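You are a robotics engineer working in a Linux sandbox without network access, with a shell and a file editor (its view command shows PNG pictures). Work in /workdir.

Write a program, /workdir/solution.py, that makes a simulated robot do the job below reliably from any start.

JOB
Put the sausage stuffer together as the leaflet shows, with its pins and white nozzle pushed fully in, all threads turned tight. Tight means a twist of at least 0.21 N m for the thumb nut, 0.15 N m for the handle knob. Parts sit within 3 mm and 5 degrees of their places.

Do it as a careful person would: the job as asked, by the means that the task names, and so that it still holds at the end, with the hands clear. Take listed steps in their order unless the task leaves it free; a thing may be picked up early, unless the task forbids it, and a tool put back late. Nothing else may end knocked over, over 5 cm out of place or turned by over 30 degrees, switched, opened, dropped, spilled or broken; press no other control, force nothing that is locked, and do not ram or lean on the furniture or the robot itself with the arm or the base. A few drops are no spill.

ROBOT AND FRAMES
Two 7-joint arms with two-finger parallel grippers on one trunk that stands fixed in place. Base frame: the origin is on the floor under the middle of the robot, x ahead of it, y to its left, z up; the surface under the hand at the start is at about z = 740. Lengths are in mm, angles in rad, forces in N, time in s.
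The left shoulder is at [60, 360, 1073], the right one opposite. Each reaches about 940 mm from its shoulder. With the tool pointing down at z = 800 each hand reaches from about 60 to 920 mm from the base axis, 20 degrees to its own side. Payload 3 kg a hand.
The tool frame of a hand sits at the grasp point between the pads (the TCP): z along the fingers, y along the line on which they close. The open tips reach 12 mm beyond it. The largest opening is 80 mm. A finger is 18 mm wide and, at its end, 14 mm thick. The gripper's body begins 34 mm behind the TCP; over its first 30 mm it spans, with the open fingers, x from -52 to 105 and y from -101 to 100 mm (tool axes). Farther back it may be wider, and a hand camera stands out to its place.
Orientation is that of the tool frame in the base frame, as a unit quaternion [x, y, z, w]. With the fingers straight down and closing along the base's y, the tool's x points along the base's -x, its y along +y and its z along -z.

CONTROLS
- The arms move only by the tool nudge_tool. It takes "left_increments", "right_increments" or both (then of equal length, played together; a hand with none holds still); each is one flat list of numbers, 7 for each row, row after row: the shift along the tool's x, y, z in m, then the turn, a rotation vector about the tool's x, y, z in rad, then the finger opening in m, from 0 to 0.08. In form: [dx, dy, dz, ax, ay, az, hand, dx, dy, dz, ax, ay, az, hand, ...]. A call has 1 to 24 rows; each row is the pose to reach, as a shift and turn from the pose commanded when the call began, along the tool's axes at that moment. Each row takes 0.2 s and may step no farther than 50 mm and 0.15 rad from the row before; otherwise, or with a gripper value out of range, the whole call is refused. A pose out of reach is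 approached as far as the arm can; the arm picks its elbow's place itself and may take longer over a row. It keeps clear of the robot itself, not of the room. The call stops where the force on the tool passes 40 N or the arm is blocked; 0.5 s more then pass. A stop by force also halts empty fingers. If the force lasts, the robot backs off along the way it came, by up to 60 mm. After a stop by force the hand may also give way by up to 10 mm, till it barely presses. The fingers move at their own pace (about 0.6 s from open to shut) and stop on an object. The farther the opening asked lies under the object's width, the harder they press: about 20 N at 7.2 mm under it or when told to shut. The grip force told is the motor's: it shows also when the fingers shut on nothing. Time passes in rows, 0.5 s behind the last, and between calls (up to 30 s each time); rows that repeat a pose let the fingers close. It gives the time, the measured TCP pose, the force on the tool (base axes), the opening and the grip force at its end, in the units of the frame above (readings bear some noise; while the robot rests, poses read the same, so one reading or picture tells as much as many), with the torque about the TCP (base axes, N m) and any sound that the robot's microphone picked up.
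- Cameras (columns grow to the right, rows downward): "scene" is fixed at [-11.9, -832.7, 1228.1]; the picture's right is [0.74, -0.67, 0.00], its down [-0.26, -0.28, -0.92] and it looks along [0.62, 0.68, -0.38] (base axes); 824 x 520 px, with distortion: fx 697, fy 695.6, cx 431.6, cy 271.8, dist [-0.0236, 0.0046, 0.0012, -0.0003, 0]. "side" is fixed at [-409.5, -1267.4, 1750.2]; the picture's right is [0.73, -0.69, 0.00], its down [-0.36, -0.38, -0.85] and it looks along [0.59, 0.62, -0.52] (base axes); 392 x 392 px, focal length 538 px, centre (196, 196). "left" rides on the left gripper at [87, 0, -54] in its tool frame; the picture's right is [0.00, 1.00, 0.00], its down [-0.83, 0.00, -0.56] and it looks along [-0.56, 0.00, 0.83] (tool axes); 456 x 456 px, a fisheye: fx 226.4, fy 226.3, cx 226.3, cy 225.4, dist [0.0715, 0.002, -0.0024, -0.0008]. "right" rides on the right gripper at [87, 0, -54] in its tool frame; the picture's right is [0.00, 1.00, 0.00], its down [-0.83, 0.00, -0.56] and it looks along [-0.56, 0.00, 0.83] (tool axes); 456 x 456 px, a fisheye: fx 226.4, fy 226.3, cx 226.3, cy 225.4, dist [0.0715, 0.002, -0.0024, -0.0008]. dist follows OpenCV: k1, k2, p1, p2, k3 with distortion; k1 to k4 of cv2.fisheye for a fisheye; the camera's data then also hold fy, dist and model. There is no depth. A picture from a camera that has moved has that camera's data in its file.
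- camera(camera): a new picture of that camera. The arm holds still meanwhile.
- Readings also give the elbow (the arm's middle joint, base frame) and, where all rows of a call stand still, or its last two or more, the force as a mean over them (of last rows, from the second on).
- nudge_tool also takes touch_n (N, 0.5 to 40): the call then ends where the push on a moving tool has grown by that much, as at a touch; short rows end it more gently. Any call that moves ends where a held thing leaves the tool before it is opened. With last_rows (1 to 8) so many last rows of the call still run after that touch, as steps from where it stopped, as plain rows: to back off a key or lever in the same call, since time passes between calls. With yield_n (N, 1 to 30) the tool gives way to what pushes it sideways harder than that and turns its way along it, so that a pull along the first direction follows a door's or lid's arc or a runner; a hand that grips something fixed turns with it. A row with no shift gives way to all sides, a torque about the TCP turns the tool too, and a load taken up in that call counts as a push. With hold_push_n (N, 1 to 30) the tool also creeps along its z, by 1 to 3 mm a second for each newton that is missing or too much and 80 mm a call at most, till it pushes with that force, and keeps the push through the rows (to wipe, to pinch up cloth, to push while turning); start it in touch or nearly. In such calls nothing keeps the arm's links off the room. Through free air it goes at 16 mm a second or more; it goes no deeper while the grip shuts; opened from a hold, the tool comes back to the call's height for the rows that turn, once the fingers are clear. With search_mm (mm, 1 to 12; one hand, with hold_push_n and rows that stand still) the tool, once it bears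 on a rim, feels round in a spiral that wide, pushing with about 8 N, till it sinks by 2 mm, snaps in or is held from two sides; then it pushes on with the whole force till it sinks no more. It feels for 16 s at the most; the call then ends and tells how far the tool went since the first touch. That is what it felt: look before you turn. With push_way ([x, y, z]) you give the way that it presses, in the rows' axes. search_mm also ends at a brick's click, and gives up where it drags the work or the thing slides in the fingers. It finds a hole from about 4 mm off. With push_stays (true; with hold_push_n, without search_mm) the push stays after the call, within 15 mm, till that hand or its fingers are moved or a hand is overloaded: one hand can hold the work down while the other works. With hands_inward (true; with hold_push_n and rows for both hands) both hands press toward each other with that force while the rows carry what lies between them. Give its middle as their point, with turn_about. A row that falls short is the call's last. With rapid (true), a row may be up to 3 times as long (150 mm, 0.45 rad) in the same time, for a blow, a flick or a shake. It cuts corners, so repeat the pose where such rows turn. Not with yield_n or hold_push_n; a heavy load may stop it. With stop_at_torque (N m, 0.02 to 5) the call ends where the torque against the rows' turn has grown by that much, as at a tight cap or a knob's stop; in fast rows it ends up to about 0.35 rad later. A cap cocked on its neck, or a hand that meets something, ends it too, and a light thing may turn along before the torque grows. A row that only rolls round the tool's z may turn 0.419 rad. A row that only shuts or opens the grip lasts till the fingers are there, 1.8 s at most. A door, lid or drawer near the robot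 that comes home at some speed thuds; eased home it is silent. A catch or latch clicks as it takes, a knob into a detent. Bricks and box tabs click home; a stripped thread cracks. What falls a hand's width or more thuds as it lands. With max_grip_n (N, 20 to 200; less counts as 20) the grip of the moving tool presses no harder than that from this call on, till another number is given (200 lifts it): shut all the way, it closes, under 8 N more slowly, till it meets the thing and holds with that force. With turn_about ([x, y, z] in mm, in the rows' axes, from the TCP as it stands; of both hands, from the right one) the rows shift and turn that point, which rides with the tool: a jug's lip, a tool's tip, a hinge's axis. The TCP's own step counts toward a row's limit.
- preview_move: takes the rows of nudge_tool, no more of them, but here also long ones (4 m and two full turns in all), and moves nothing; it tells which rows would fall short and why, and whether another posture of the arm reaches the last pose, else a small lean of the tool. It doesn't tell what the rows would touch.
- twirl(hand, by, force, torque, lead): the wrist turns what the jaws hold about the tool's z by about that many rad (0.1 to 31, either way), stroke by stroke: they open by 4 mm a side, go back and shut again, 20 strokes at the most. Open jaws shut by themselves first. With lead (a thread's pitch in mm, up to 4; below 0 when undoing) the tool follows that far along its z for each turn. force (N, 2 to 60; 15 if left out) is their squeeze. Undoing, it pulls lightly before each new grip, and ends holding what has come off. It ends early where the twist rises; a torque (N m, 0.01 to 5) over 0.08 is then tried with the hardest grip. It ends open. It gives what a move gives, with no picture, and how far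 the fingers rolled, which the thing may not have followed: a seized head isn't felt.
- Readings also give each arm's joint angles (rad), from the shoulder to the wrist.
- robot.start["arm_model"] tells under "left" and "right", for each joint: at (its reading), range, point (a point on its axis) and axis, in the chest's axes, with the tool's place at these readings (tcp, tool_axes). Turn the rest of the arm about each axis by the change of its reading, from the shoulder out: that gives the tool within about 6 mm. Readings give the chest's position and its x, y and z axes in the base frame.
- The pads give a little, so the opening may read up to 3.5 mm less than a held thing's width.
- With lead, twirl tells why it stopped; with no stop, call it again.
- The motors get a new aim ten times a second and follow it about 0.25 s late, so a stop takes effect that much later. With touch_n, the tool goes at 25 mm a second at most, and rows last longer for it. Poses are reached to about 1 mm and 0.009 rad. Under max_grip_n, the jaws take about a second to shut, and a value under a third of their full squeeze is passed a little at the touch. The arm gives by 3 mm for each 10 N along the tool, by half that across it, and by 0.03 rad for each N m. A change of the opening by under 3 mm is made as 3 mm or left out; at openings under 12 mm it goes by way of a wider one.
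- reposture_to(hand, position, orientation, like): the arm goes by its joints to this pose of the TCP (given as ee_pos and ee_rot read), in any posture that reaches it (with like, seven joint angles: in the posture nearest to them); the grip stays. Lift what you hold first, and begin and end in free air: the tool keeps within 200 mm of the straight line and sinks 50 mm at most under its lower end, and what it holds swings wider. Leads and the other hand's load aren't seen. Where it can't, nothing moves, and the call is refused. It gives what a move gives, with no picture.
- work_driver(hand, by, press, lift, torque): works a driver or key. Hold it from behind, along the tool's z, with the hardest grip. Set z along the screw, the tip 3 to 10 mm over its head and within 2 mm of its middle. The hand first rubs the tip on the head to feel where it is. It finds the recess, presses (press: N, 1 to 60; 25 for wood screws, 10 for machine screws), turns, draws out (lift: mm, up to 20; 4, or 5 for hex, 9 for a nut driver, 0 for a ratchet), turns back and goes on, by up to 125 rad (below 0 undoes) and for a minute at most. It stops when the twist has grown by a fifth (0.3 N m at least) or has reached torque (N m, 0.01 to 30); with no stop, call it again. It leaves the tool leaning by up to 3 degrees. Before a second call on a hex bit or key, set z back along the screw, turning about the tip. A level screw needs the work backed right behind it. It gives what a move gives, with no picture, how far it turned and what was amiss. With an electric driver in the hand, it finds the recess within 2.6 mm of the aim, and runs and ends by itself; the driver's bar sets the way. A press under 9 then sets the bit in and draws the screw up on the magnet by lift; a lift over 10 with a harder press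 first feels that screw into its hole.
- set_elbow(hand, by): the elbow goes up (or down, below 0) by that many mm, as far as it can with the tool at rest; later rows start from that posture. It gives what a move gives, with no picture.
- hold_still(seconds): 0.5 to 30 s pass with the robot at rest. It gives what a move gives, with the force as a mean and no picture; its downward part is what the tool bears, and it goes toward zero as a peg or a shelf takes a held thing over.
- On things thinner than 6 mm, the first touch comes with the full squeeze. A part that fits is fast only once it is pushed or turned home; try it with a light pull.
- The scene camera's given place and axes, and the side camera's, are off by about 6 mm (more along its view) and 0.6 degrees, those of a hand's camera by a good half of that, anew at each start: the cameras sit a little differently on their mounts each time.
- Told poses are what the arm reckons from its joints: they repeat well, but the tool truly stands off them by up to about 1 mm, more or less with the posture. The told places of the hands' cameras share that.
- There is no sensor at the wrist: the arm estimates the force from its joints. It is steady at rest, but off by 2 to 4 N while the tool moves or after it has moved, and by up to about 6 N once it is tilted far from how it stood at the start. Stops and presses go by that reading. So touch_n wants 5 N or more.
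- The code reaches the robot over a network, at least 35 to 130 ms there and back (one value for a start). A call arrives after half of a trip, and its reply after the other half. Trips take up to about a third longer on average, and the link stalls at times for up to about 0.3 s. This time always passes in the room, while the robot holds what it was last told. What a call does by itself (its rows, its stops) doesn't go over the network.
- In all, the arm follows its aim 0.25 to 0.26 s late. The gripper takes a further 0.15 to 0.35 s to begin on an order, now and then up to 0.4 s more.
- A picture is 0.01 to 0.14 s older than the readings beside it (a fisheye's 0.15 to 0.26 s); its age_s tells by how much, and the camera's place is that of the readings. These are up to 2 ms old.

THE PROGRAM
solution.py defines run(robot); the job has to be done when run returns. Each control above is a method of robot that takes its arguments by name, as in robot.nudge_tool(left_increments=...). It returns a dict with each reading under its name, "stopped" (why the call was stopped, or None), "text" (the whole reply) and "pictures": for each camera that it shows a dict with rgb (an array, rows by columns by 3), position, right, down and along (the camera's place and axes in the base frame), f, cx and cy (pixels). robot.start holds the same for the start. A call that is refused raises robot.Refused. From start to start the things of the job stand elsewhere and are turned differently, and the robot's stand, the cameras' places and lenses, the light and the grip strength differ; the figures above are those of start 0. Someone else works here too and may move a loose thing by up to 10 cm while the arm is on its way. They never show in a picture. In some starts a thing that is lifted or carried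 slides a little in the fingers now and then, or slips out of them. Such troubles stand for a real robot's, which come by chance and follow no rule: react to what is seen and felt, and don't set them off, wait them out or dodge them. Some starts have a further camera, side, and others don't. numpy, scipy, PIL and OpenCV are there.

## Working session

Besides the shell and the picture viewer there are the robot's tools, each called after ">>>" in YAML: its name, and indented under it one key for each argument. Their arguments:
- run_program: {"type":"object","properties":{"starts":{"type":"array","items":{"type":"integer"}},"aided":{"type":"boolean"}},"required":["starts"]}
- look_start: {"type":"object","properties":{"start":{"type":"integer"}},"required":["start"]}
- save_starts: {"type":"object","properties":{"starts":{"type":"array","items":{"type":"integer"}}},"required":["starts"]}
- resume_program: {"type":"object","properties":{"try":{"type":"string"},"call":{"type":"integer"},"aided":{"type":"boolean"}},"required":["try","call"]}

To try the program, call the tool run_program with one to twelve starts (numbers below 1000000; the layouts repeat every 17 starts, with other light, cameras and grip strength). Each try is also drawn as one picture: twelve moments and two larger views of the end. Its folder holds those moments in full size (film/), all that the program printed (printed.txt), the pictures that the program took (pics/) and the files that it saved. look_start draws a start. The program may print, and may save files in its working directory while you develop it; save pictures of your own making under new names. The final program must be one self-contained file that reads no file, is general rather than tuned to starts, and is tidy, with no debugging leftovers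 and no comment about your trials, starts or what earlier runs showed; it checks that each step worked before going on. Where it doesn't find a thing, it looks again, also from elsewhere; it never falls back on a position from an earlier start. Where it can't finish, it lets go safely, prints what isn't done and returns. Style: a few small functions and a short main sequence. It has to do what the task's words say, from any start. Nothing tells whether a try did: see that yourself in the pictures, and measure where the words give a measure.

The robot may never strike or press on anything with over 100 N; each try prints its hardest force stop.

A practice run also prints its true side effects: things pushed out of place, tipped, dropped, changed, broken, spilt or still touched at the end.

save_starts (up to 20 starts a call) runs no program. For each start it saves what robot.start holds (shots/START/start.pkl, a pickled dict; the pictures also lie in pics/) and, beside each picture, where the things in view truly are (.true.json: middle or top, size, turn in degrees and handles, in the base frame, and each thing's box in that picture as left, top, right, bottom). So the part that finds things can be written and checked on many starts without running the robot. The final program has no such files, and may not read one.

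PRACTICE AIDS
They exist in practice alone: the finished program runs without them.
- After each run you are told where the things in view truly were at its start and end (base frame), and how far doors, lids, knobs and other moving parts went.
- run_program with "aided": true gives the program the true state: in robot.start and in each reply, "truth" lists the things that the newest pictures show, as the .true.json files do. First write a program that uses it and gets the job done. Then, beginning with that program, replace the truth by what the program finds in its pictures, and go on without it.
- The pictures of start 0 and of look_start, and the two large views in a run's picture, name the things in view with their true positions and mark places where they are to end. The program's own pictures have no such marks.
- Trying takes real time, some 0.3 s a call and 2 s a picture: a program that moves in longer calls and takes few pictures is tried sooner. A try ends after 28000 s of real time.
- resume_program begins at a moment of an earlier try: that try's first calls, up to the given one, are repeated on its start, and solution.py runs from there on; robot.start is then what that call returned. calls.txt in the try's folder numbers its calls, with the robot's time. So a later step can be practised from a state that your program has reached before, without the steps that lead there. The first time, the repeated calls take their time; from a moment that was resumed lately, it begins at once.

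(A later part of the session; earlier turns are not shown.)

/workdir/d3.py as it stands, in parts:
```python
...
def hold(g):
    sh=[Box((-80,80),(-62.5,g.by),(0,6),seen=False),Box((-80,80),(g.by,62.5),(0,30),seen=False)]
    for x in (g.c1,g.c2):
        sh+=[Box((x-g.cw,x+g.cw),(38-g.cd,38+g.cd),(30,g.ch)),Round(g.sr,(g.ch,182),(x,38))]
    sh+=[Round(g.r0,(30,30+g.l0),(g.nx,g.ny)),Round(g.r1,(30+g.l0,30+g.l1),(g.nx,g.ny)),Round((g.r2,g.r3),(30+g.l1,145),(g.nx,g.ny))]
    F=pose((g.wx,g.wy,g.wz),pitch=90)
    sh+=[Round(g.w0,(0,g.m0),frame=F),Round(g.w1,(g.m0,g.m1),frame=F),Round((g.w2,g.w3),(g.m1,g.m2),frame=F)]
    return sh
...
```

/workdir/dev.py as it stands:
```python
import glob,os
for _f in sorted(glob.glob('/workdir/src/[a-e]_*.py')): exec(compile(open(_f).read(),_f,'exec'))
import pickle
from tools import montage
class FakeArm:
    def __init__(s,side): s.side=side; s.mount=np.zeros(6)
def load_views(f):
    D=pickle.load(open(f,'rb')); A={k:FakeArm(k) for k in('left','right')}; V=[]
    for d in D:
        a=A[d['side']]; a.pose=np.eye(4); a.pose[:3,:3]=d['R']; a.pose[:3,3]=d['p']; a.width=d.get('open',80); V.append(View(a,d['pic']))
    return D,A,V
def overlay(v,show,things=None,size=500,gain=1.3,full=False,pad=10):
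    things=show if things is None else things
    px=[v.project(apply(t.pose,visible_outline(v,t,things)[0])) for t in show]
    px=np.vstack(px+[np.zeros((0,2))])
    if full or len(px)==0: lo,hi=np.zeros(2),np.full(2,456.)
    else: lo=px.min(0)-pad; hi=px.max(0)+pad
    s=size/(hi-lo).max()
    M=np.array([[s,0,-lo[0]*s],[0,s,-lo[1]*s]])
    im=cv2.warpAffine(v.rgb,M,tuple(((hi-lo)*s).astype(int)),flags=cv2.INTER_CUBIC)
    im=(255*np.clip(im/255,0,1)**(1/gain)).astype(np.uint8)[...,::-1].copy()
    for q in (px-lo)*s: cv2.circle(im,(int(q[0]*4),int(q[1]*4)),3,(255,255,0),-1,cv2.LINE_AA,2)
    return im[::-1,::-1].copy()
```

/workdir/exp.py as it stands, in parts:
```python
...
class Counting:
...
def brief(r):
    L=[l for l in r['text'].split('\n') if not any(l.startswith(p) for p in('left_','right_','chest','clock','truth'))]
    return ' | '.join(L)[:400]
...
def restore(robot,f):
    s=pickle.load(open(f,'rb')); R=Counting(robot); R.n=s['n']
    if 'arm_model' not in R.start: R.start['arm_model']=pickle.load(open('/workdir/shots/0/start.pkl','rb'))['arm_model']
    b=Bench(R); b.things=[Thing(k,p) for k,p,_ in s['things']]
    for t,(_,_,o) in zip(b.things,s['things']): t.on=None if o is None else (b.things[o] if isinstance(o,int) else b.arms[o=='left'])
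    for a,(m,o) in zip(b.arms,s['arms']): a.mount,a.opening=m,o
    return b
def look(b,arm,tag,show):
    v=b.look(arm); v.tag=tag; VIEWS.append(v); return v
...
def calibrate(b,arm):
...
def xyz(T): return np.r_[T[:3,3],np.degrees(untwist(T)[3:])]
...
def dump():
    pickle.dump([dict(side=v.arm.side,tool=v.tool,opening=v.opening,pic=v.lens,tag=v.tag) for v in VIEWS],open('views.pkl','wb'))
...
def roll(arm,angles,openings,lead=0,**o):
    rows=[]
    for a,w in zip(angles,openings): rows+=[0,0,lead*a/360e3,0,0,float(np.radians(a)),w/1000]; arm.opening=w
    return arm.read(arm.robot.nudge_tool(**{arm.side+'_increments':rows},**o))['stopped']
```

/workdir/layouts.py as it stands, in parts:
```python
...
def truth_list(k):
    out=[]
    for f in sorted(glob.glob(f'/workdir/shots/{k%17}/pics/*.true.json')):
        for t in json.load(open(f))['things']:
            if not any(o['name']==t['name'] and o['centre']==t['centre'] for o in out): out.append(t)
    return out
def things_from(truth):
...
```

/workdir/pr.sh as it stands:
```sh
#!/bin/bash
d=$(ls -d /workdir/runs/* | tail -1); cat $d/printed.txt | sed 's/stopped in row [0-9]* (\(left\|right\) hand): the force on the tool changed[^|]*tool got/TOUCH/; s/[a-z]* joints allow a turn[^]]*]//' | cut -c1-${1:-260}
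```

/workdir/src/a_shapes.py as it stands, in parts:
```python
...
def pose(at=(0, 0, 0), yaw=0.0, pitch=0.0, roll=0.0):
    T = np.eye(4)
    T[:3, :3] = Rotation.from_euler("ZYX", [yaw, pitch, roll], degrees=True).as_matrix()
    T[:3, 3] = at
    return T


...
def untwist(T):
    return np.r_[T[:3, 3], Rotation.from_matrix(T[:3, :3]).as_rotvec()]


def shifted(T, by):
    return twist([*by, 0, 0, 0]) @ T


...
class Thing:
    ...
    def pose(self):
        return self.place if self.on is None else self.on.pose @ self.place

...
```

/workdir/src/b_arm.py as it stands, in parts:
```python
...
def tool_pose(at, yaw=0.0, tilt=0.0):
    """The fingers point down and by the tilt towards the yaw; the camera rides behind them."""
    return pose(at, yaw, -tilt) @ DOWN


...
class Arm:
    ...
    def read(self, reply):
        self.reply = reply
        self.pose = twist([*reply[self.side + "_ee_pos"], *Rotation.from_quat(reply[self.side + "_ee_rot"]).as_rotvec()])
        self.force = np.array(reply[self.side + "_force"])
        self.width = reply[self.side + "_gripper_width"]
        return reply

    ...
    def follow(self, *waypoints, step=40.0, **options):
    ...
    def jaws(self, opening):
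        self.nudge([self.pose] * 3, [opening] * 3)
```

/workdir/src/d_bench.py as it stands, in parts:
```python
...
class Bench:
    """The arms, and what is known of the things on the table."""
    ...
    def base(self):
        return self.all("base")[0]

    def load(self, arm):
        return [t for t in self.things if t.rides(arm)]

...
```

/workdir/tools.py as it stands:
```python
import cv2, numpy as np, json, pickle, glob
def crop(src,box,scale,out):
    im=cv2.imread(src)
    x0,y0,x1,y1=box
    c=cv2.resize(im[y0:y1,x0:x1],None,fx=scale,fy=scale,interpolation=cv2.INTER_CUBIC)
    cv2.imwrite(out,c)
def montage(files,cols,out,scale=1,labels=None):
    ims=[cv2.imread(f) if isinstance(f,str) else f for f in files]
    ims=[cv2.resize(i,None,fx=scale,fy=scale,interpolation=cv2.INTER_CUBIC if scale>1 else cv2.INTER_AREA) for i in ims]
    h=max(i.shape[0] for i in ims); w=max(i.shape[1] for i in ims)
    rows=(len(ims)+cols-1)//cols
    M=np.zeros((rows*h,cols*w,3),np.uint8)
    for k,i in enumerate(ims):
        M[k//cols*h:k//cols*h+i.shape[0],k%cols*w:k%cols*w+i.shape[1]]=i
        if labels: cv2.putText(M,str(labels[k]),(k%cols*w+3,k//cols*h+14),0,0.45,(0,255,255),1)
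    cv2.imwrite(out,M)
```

>>> resume_program:
  try: "033_start16"
  call: 582
  aided: true

```text
start 16: the program ran to its end; ended at 1166 s after 34 calls; force stops 0; side effects: stuff handle is still touched; stuff knob is still touched; picture: runs/035_start16/film.png
truly, at the start (base frame, mm): stuffer base middle [641.0, -36.0, 768.0], turned -91.0 degrees; column middle [620.0, 245.0, 834.0], turned -95.0 degrees; lock pin middle [531.0, -205.0, 748.0], turned 172.0 degrees; column middle [616.0, 190.0, 834.0], turned -95.0 degrees; lock pin middle [659.0, -223.0, 748.0], turned -116.0 degrees; stuffer barrel middle [746.0, -371.0, 797.0], turned -173.0 degrees; wide nozzle middle [547.0, 203.0, 770.0], turned -76.0 degrees; plunger middle [464.0, -474.0, 850.0], turned -43.0 degrees; barrel cover middle [476.0, -19.0, 754.0], turned 178.0 degrees; cross bar middle [718.0, 263.0, 746.0], turned 94.0 degrees; plunger handle middle [445.0, 218.0, 748.0], turned 180.0 degrees; narrow nozzle middle [611.0, 138.0, 827.0], turned -95.0 degrees; thumb nut middle [592.0, -260.0, 751.0], turned -159.0 degrees; thumb nut middle [449.0, 145.0, 751.0], turned 111.0 degrees; handle knob middle [455.0, -146.0, 752.0], turned 165.0 degrees; parts holder middle [579.0, 198.0, 767.0], turned -95.0 degrees
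truly, at the end (base frame, mm): stuffer base middle [652.0, -35.0, 768.0], turned -88.0 degrees; column middle [659.0, -123.0, 844.0], turned -89.0 degrees; lock pin middle [648.0, -123.0, 780.0], turned -89.0 degrees; column middle [654.0, 54.0, 844.0], turned -88.0 degrees; lock pin middle [642.0, 53.0, 780.0], turned -89.0 degrees; stuffer barrel middle [642.0, -36.0, 813.0], turned -90.0 degrees; wide nozzle middle [550.0, -37.0, 776.0], turned -75.0 degrees; plunger middle [656.0, -36.0, 870.0], turned 15.0 degrees; barrel cover middle [656.0, -36.0, 878.0], turned -126.0 degrees; cross bar middle [656.0, -35.0, 912.0], turned 92.0 degrees; plunger handle middle [657.0, -35.0, 958.0], turned -30.0 degrees; narrow nozzle middle [708.0, -99.0, 813.0], turned -178.0 degrees; thumb nut middle [659.0, -123.0, 929.0], turned -32.0 degrees; thumb nut middle [449.0, 145.0, 751.0], turned 111.0 degrees; handle knob middle [656.0, -36.0, 978.0], turned 82.0 degrees; parts holder middle [578.0, 198.0, 767.0], turned -95.0 degrees
-1.16 -1.01  1.77  2.18  2.49  0.51 -1.58] roll 56
None
25.5 [0.8 1.7 2.9]
[('lunger', [656.0, -36.0, 870.0], 15.0), ('handle', [657.0, -36.0, 958.0], -30.0), ('e knob', [656.0, -36.0, 978.0], 131.0)]
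None
None [656.3 -36.3 985.4] right joints allow a turn about the tool's z of: [4.887, -0.175]
== saved hold at call 594 clock 1151.1
[0.0, -0.03, -0.11]
27.5
[('lunger', [656.0, -36.0, 870.0], 15.0), ('handle', [657.0, -36.0, 958.0], -30.0), ('e knob', [656.0, -36.0, 978.0], 131.0)]
0 None ang 5 [656.6 -36.4 985.4] 27.5 [-2.5 -3.5  4.5] [0.09, 0.01, -0.04] [('lunger', [656.0, -36.0, 870.0], 15.0), ('handle', [657.0, -35.0, 958.0], -30.0), ('e knob', [656.0, -36.0, 978.0], 126.0)]
1 None ang 10 [656.4 -36.7 985.3] 27.5 [-0.8 -2.4  4.6] [-0.07, 0.05, -0.14] [('lunger', [656.0, -36.0, 870.0], 15.0), ('handle', [657.0, -36.0, 958.0], -30.0), ('e knob', [656.0, -36.0, 978.0], 121.0)]
2 None ang 15 [656.4 -36.7 985.3] 27.5 [-1.7 -2.7  3.2] [0.08, -0.12, -0.03] [('lunger', [656.0, -36.0, 870.0], 15.0), ('handle', [657.0, -36.0, 958.0], -30.0), ('e knob', [656.0, -36.0, 978.0], 116.0)]
3 None ang 20 [656.5 -36.8 985.3] 27.5 [-1.3 -1.3  3.2] [0.05, -0.02, 0.06] [('lunger', [656.0, -36.0, 870.0], 15.0), ('handle', [657.0, -36.0, 958.0], -30.0), ('e knob', [656.0, -36.0, 978.0], 112.0)]
4 None ang 25 [656.4 -36.8 985.3] 27.5 [-2.2 -1.  -0.1] [0.05, -0.19, 0.1] [('lunger', [656.0, -36.0, 870.0], 15.0), ('handle', [657.0, -36.0, 958.0], -30.0), ('e knob', [656.0, -36.0, 978.0], 107.0)]
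5 None ang 30 [656.6 -36.7 985.3] 27.5 [-2.8 -2.   3.1] [0.09, -0.11, 0.06] [('lunger', [656.0, -36.0, 870.0], 15.0), ('handle', [657.0, -36.0, 958.0], -30.0), ('e knob', [656.0, -36.0, 978.0], 102.0)]
6 None ang 35 [656.6 -36.8 985.3] 27.5 [-0.8 -2.5  3.7] [0.01, 0.08, -0.05] [('lunger', [656.0, -36.0, 870.0], 15.0), ('handle', [657.0, -36.0, 958.0], -30.0), ('e knob', [656.0, -36.0, 978.0], 97.0)]
7 None ang 40 [656.9 -36.5 985.2] 27.5 [-1.7 -2.3  3. ] [-0.11, 0.11, -0.08] [('lunger', [656.0, -36.0, 870.0], 15.0), ('handle', [657.0, -35.0, 958.0], -30.0), ('e knob', [656.0, -36.0, 978.0], 92.0)]
8 None ang 45 [656.7 -36.7 985.1] 27.5 [-0.2 -1.2  3.4] [0.0, 0.21, 0.06] [('lunger', [656.0, -36.0, 870.0], 15.0), ('handle', [657.0, -36.0, 958.0], -30.0), ('e knob', [656.0, -36.0, 978.0], 87.0)]
9 None ang 50 [656.9 -36.6 985.2] 27.5 [-1.4 -2.1  3.4] [0.01, 0.16, 0.14] [('lunger', [656.0, -36.0, 870.0], 15.0), ('handle', [657.0, -35.0, 958.0], -30.0), ('e knob', [656.0, -36.0, 978.0], 82.0)]
```

```bash
cd /workdir && ./pr.sh | head -4; cat > solution.py <<'E'
exec(open('/workdir/exp.py').read())
def run(robot):
    b=restore(robot,'/workdir/runs/035_start16/hold.pkl'); R,L=b.arms
    arm=R; arm.read(b.robot.hold_still(seconds=0.5)); L.read(arm.reply); arm.opening=42
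    def st():
        b.robot.camera(camera='right'); print([(t['name'][-6:],t['centre'],t['yaw']) for t in b.robot.truth if t['name'] in('handle knob','plunger','plunger handle')])
    T=arm.pose
    for i in range(10):
        arm.follow(T)
        r=arm.read(b.robot.twirl(hand='right',by=0.9,force=60,torque=0.28,lead=1.25)); arm.opening=arm.width
        print(i,'ang %.0f'%np.degrees(untwist(inv(T)@arm.pose)[5]),arm.pose[:3,3],arm.width,r['clock'],r['left_moment'],r['text'].split('\n')[-3:][-2:],end=''); st()
        if r['stopped'] and 'twist' in r['stopped']: break
    arm.follow(T); arm.jaws(0)
    for f in range(12):
        s=roll(arm,[4,4,4],[0]*3,0)
        print(f,s,'ang %.0f'%np.degrees(untwist(inv(T)@arm.pose)[5]),arm.width,arm.reply['right_moment'][2],arm.reply['left_moment'][2],brief(arm.reply)[125:],end=''); st()
E
```

```text
gap [np.float64(-3.9), np.float64(0.5), np.float64(5.5), np.float64(4.7), np.float64(4.4), np.float64(4.8), np.float64(4.8), np.float64(4.4), np.float64(4.7), np.float64(5.5), np.float64(0.5), np.float64(-3.9), np.float64(-10.7)] 0 24.413997302530493
   posture dev 243 miss 0.9 left [586.   4. 982.] elbow [  25.   74. 1227.] model [ 194.  214. 1333.] q [-1.16 -1.01  1.77  2.18  2.49  0.51 -1.58] roll 56
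   posture  left [586.   4. 982.] elbow [  25.   74. 1227.] model [ 194.  214. 1333.] q [-1.16 -1.01  1.77  2.18  2.49  0.51 -1.58] roll 56
None
```

>>> resume_program:
  try: "035_start16"
  call: 594
  aided: true

```text
start 16: the program ran to its end; ended at 1205 s after 32 calls; force stops 0; side effects: stuff handle is still touched; stuff knob is still touched; picture: runs/036_start16/film.png
truly, at the start (base frame, mm): stuffer base middle [641.0, -36.0, 768.0], turned -91.0 degrees; column middle [620.0, 245.0, 834.0], turned -95.0 degrees; lock pin middle [531.0, -205.0, 748.0], turned 172.0 degrees; column middle [616.0, 190.0, 834.0], turned -95.0 degrees; lock pin middle [659.0, -223.0, 748.0], turned -116.0 degrees; stuffer barrel middle [746.0, -371.0, 797.0], turned -173.0 degrees; wide nozzle middle [547.0, 203.0, 770.0], turned -76.0 degrees; plunger middle [464.0, -474.0, 850.0], turned -43.0 degrees; barrel cover middle [476.0, -19.0, 754.0], turned 178.0 degrees; cross bar middle [718.0, 263.0, 746.0], turned 94.0 degrees; plunger handle middle [445.0, 218.0, 748.0], turned 180.0 degrees; narrow nozzle middle [611.0, 138.0, 827.0], turned -95.0 degrees; thumb nut middle [592.0, -260.0, 751.0], turned -159.0 degrees; thumb nut middle [449.0, 145.0, 751.0], turned 111.0 degrees; handle knob middle [455.0, -146.0, 752.0], turned 165.0 degrees; parts holder middle [579.0, 198.0, 767.0], turned -95.0 degrees
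truly, at the end (base frame, mm): stuffer base middle [652.0, -35.0, 768.0], turned -88.0 degrees; column middle [659.0, -123.0, 844.0], turned -89.0 degrees; lock pin middle [648.0, -123.0, 780.0], turned -89.0 degrees; column middle [654.0, 54.0, 844.0], turned -88.0 degrees; lock pin middle [642.0, 53.0, 780.0], turned -89.0 degrees; stuffer barrel middle [642.0, -36.0, 813.0], turned -90.0 degrees; wide nozzle middle [550.0, -37.0, 776.0], turned -75.0 degrees; plunger middle [656.0, -36.0, 870.0], turned 14.0 degrees; barrel cover middle [656.0, -36.0, 878.0], turned -126.0 degrees; cross bar middle [656.0, -35.0, 912.0], turned 92.0 degrees; plunger handle middle [657.0, -36.0, 958.0], turned -31.0 degrees; narrow nozzle middle [708.0, -99.0, 813.0], turned -178.0 degrees; thumb nut middle [659.0, -123.0, 929.0], turned -32.0 degrees; thumb nut middle [449.0, 145.0, 751.0], turned 111.0 degrees; handle knob middle [656.0, -36.0, 978.0], turned 16.0 degrees; parts holder middle [578.0, 198.0, 767.0], turned -95.0 degrees
0 ang 51 [656.5 -37.3 985.5] 42.5 1166.5 [0.44, 0.16, 0.08] ['fingers rolled: 0.908', 'strokes: 2'][('lunger', [656.0, -36.0, 870.0], 15.0), ('handle', [657.0, -36.0, 958.0], -30.0), ('e knob', [656.0, -36.0, 978.0], 80.0)]
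1 ang 16 [657.1 -36.9 984.5] 42.5 1186.0 [0.24, 0.15, 0.0] ['strokes: 2', 'stopped: the twist at the wrist rose to the torque asked for'][('lunger', [656.0, -36.0, 870.0], 15.0), ('handle', [657.0, -36.0, 958.0], -30.0), ('e knob', [656.0, -36.0, 978.0], 46.0)]
0 None ang 4 27.0 0.08 -0.18 [('lunger', [656.0, -36.0, 870.0], 15.0), ('handle', [657.0, -36.0, 958.0], -30.0), ('e knob', [656.0, -36.0, 978.0], 46.0)]
1 None ang 8 26.5 -0.02 -0.11 [('lunger', [656.0, -36.0, 870.0], 15.0), ('handle', [657.0, -36.0, 958.0], -30.0), ('e knob', [656.0, -36.0, 978.0], 46.0)]
2 None ang 12 26.0 -0.05 -0.05 [('lunger', [656.0, -36.0, 870.0], 15.0), ('handle', [657.0, -36.0, 958.0], -30.0), ('e knob', [656.0, -36.0, 978.0], 46.0)]
3 None ang 16 25.5 -0.12 0.07 [('lunger', [656.0, -36.0, 870.0], 15.0), ('handle', [657.0, -36.0, 958.0], -30.0), ('e knob', [656.0, -36.0, 978.0], 46.0)]
4 None ang 20 25.5 0.21 -0.23 [('lunger', [656.0, -36.0, 870.0], 15.0), ('handle', [657.0, -36.0, 958.0], -30.0), ('e knob', [656.0, -36.0, 978.0], 43.0)]
5 None ang 24 25.5 0.28 -0.32 [('lunger', [656.0, -36.0, 870.0], 14.0), ('handle', [657.0, -36.0, 958.0], -30.0), ('e knob', [656.0, -36.0, 978.0], 39.0)]
6 None ang 28 25.5 0.08 -0.13 [('lunger', [656.0, -36.0, 870.0], 14.0), ('handle', [657.0, -36.0, 958.0], -31.0), ('e knob', [656.0, -36.0, 978.0], 35.0)]
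7 None ang 31 25.5 0.29 -0.35 [('lunger', [656.0, -36.0, 870.0], 14.0), ('handle', [657.0, -36.0, 958.0], -31.0), ('e knob', [656.0, -36.0, 978.0], 31.0)]
8 None ang 36 25.5 0.33 -0.32 [('lunger', [656.0, -36.0, 870.0], 14.0), ('handle', [657.0, -36.0, 958.0], -31.0), ('e knob', [656.0, -36.0, 978.0], 27.0)]
9 None ang 40 25.5 0.46 -0.37 [('lunger', [656.0, -36.0, 870.0], 14.0), ('handle', [657.0, -36.0, 958.0], -31.0), ('e knob', [656.0, -36.0, 978.0], 23.0)]
10 None ang 43 25.5 0.27 -0.34 [('lunger', [656.0, -36.0, 870.0], 14.0), ('handle', [657.0, -36.0, 958.0], -31.0), ('e knob', [656.0, -36.0, 978.0], 20.0)]
11 None ang 47 25.5 0.27 -0.29 [('lunger', [656.0, -36.0, 870.0], 14.0), ('handle', [657.0, -36.0, 958.0], -31.0), ('e knob', [656.0, -36.0, 978.0], 16.0)]
```

```bash
cd /workdir
python - <<'E'
exec(open('dev.py').read()); exec(open('layouts.py').read())
import matplotlib
E
python - <<'E'
exec(open('/workdir/dev.py').read()); exec(open('/workdir/layouts.py').read())
import collections
D=collections.defaultdict(list)
for k in range(17):
    s=pickle.load(open(f'/workdir/shots/{k}/start.pkl','rb'))
    print(k,s['left_ee_pos'],s['right_ee_pos'],s['left_gripper_width'],s['chest position'],list(s['pictures']))
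    for t in truth_list(k): D[t['name']].append(t['centre'])
for n,v in D.items(): v=np.array(v); print(n,len(v),v.min(0),v.max(0))
E
```

```text
0 [571.0, 334.2, 1073.9] [577.3, -165.6, 1010.0] 80.0 [-0.2, 0.2, 1073.0] ['scene', 'right', 'left', 'side']
1 [587.0, 234.6, 1032.1] [627.0, -302.7, 987.4] 80.1 [0.1, 0.2, 1073.1] ['scene', 'right', 'left', 'side']
2 [578.4, 326.6, 1015.1] [633.1, -262.1, 1026.7] 80.0 [-0.2, 0.1, 1073.0] ['scene', 'right', 'left', 'side']
3 [544.2, 256.0, 1013.9] [635.0, -134.4, 1035.3] 80.0 [0.1, -0.0, 1073.2] ['scene', 'right', 'left', 'side']
4 [458.0, 338.8, 1083.9] [536.3, -114.8, 1005.2] 79.9 [0.1, -0.1, 1073.0] ['scene', 'right', 'left', 'side']
5 [555.0, 327.1, 1028.7] [612.9, -126.1, 1065.7] 79.9 [-0.2, 0.0, 1073.1] ['scene', 'right', 'left', 'side']
6 [586.8, 361.5, 1082.6] [505.2, -154.8, 1073.0] 79.9 [0.0, 0.2, 1072.8] ['scene', 'right', 'left', 'side']
7 [574.3, 252.2, 1008.7] [629.6, -275.7, 1006.3] 80.0 [0.2, 0.1, 1072.8] ['scene', 'right', 'left', 'side']
8 [523.3, 179.8, 1081.2] [514.3, -197.9, 1093.2] 80.1 [0.1, -0.1, 1073.0] ['scene', 'right', 'left', 'side']
9 [552.6, 225.6, 1038.7] [567.1, -256.0, 1052.4] 79.9 [0.0, 0.1, 1073.2] ['scene', 'right', 'left', 'side']
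10 [543.3, 386.8, 1049.7] [602.9, -202.5, 1059.8] 79.9 [0.1, -0.2, 1073.0] ['scene', 'right', 'left', 'side']
11 [468.0, 251.6, 1068.0] [618.3, -178.5, 1089.8] 80.1 [-0.1, -0.0, 1072.9] ['scene', 'right', 'left', 'side']
12 [507.8, 252.7, 985.5] [582.2, -296.6, 998.1] 80.2 [-0.0, -0.1, 1072.9] ['scene', 'right', 'left', 'side']
13 [472.8, 204.7, 1069.2] [600.4, -252.0, 1092.0] 80.2 [0.0, -0.1, 1073.0] ['scene', 'right', 'left', 'side']
14 [661.3, 216.4, 1081.9] [638.6, -240.6, 1048.1] 80.0 [0.1, 0.1, 1073.1] ['scene', 'right', 'left', 'side']
15 [546.0, 354.0, 1027.3] [541.5, -200.9, 1032.3] 80.2 [-0.1, -0.0, 1073.0] ['scene', 'right', 'left', 'side']
16 [527.4, 266.6, 1028.7] [506.1, -214.5, 990.5] 80.0 [-0.0, 0.2, 1073.1] ['scene', 'right', 'left', 'side']
stuffer base 17 [ 552. -207.  768.] [780. -14. 768.]
column 34 [616.  82. 834.] [828. 331. 834.]
lock pin 34 [ 431. -303.  748.] [853. 370. 748.]
stuffer barrel 17 [ 468. -535.  797.] [ 889. -247.  797.]
wide nozzle 17 [547.  81. 770.] [767. 279. 770.]
plunger 17 [ 464. -604.  850.] [883. -87. 850.]
barrel cover 17 [ 430. -547.  754.] [716. -19. 754.]
cross bar 17 [454.  71. 746.] [873. 303. 746.]
plunger handle 17 [374.  19. 748.] [890. 306. 748.]
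narrow nozzle 17 [611.  29. 827.] [859. 224. 827.]
thumb nut 34 [ 359. -560.  751.] [814. 145. 751.]
handle knob 17 [ 429. -605.  752.] [873. -93. 752.]
parts holder 14 [579.  83. 767.] [794. 279. 767.]
leaflet 2 [ 857. -233.  873.] [ 892. -119.  873.]Traceback (most recent call last):
  File "<stdin>", line 2, in <module>
ModuleNotFoundError: No module named 'matplotlib'
```

```bash
cd /workdir && cat > solution.py <<'E'
exec(open('/workdir/exp.py').read())
def run(robot):
    R_=Counting(robot); b=Bench(R_); R,L=b.arms; TR={}
    def note():
        for t in R_.truth: TR[(t['name'],tuple(t['centre']))]=t
    try:
        for arm in b.arms: arm.follow(shifted(arm.pose,UP*(1080-arm.pose[2,3])))
        for arm in b.arms: arm.follow(tool_pose((590,440*arm.sign,1100)))
        for arm,spots in((R,[(520,-500),(520,-190),(760,-190),(740,-480)]),(L,[(520,330),(520,50),(740,60),(760,330)])):
            for x,y in spots:
                arm.follow(tool_pose((x,y,1075),0,-10)); look(b,arm,'survey',[]); note()
            arm.follow(tool_pose((590,440*arm.sign,1100)))
        b.things=things_from(list(TR.values()))
        for t in TR.values():
            if t['name']=='leaflet': print(t)
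        for arm in b.arms:
            b.base.place=[t for t in things_from(list(TR.values())) if t.kind=='base'][0].place
            p0=b.base.pose
            calibrate(b,arm); print(xyz(inv(p0)@b.base.pose))
            arm.jaws(0); look(b,arm,'shut',[]); arm.jaws(80)
    finally:
        dump(); pickle.dump(dict(truth=list(TR.values()),start={k:v for k,v in robot.start.items()}),open('truth.pkl','wb'))
E
```

```text
(no output)
```

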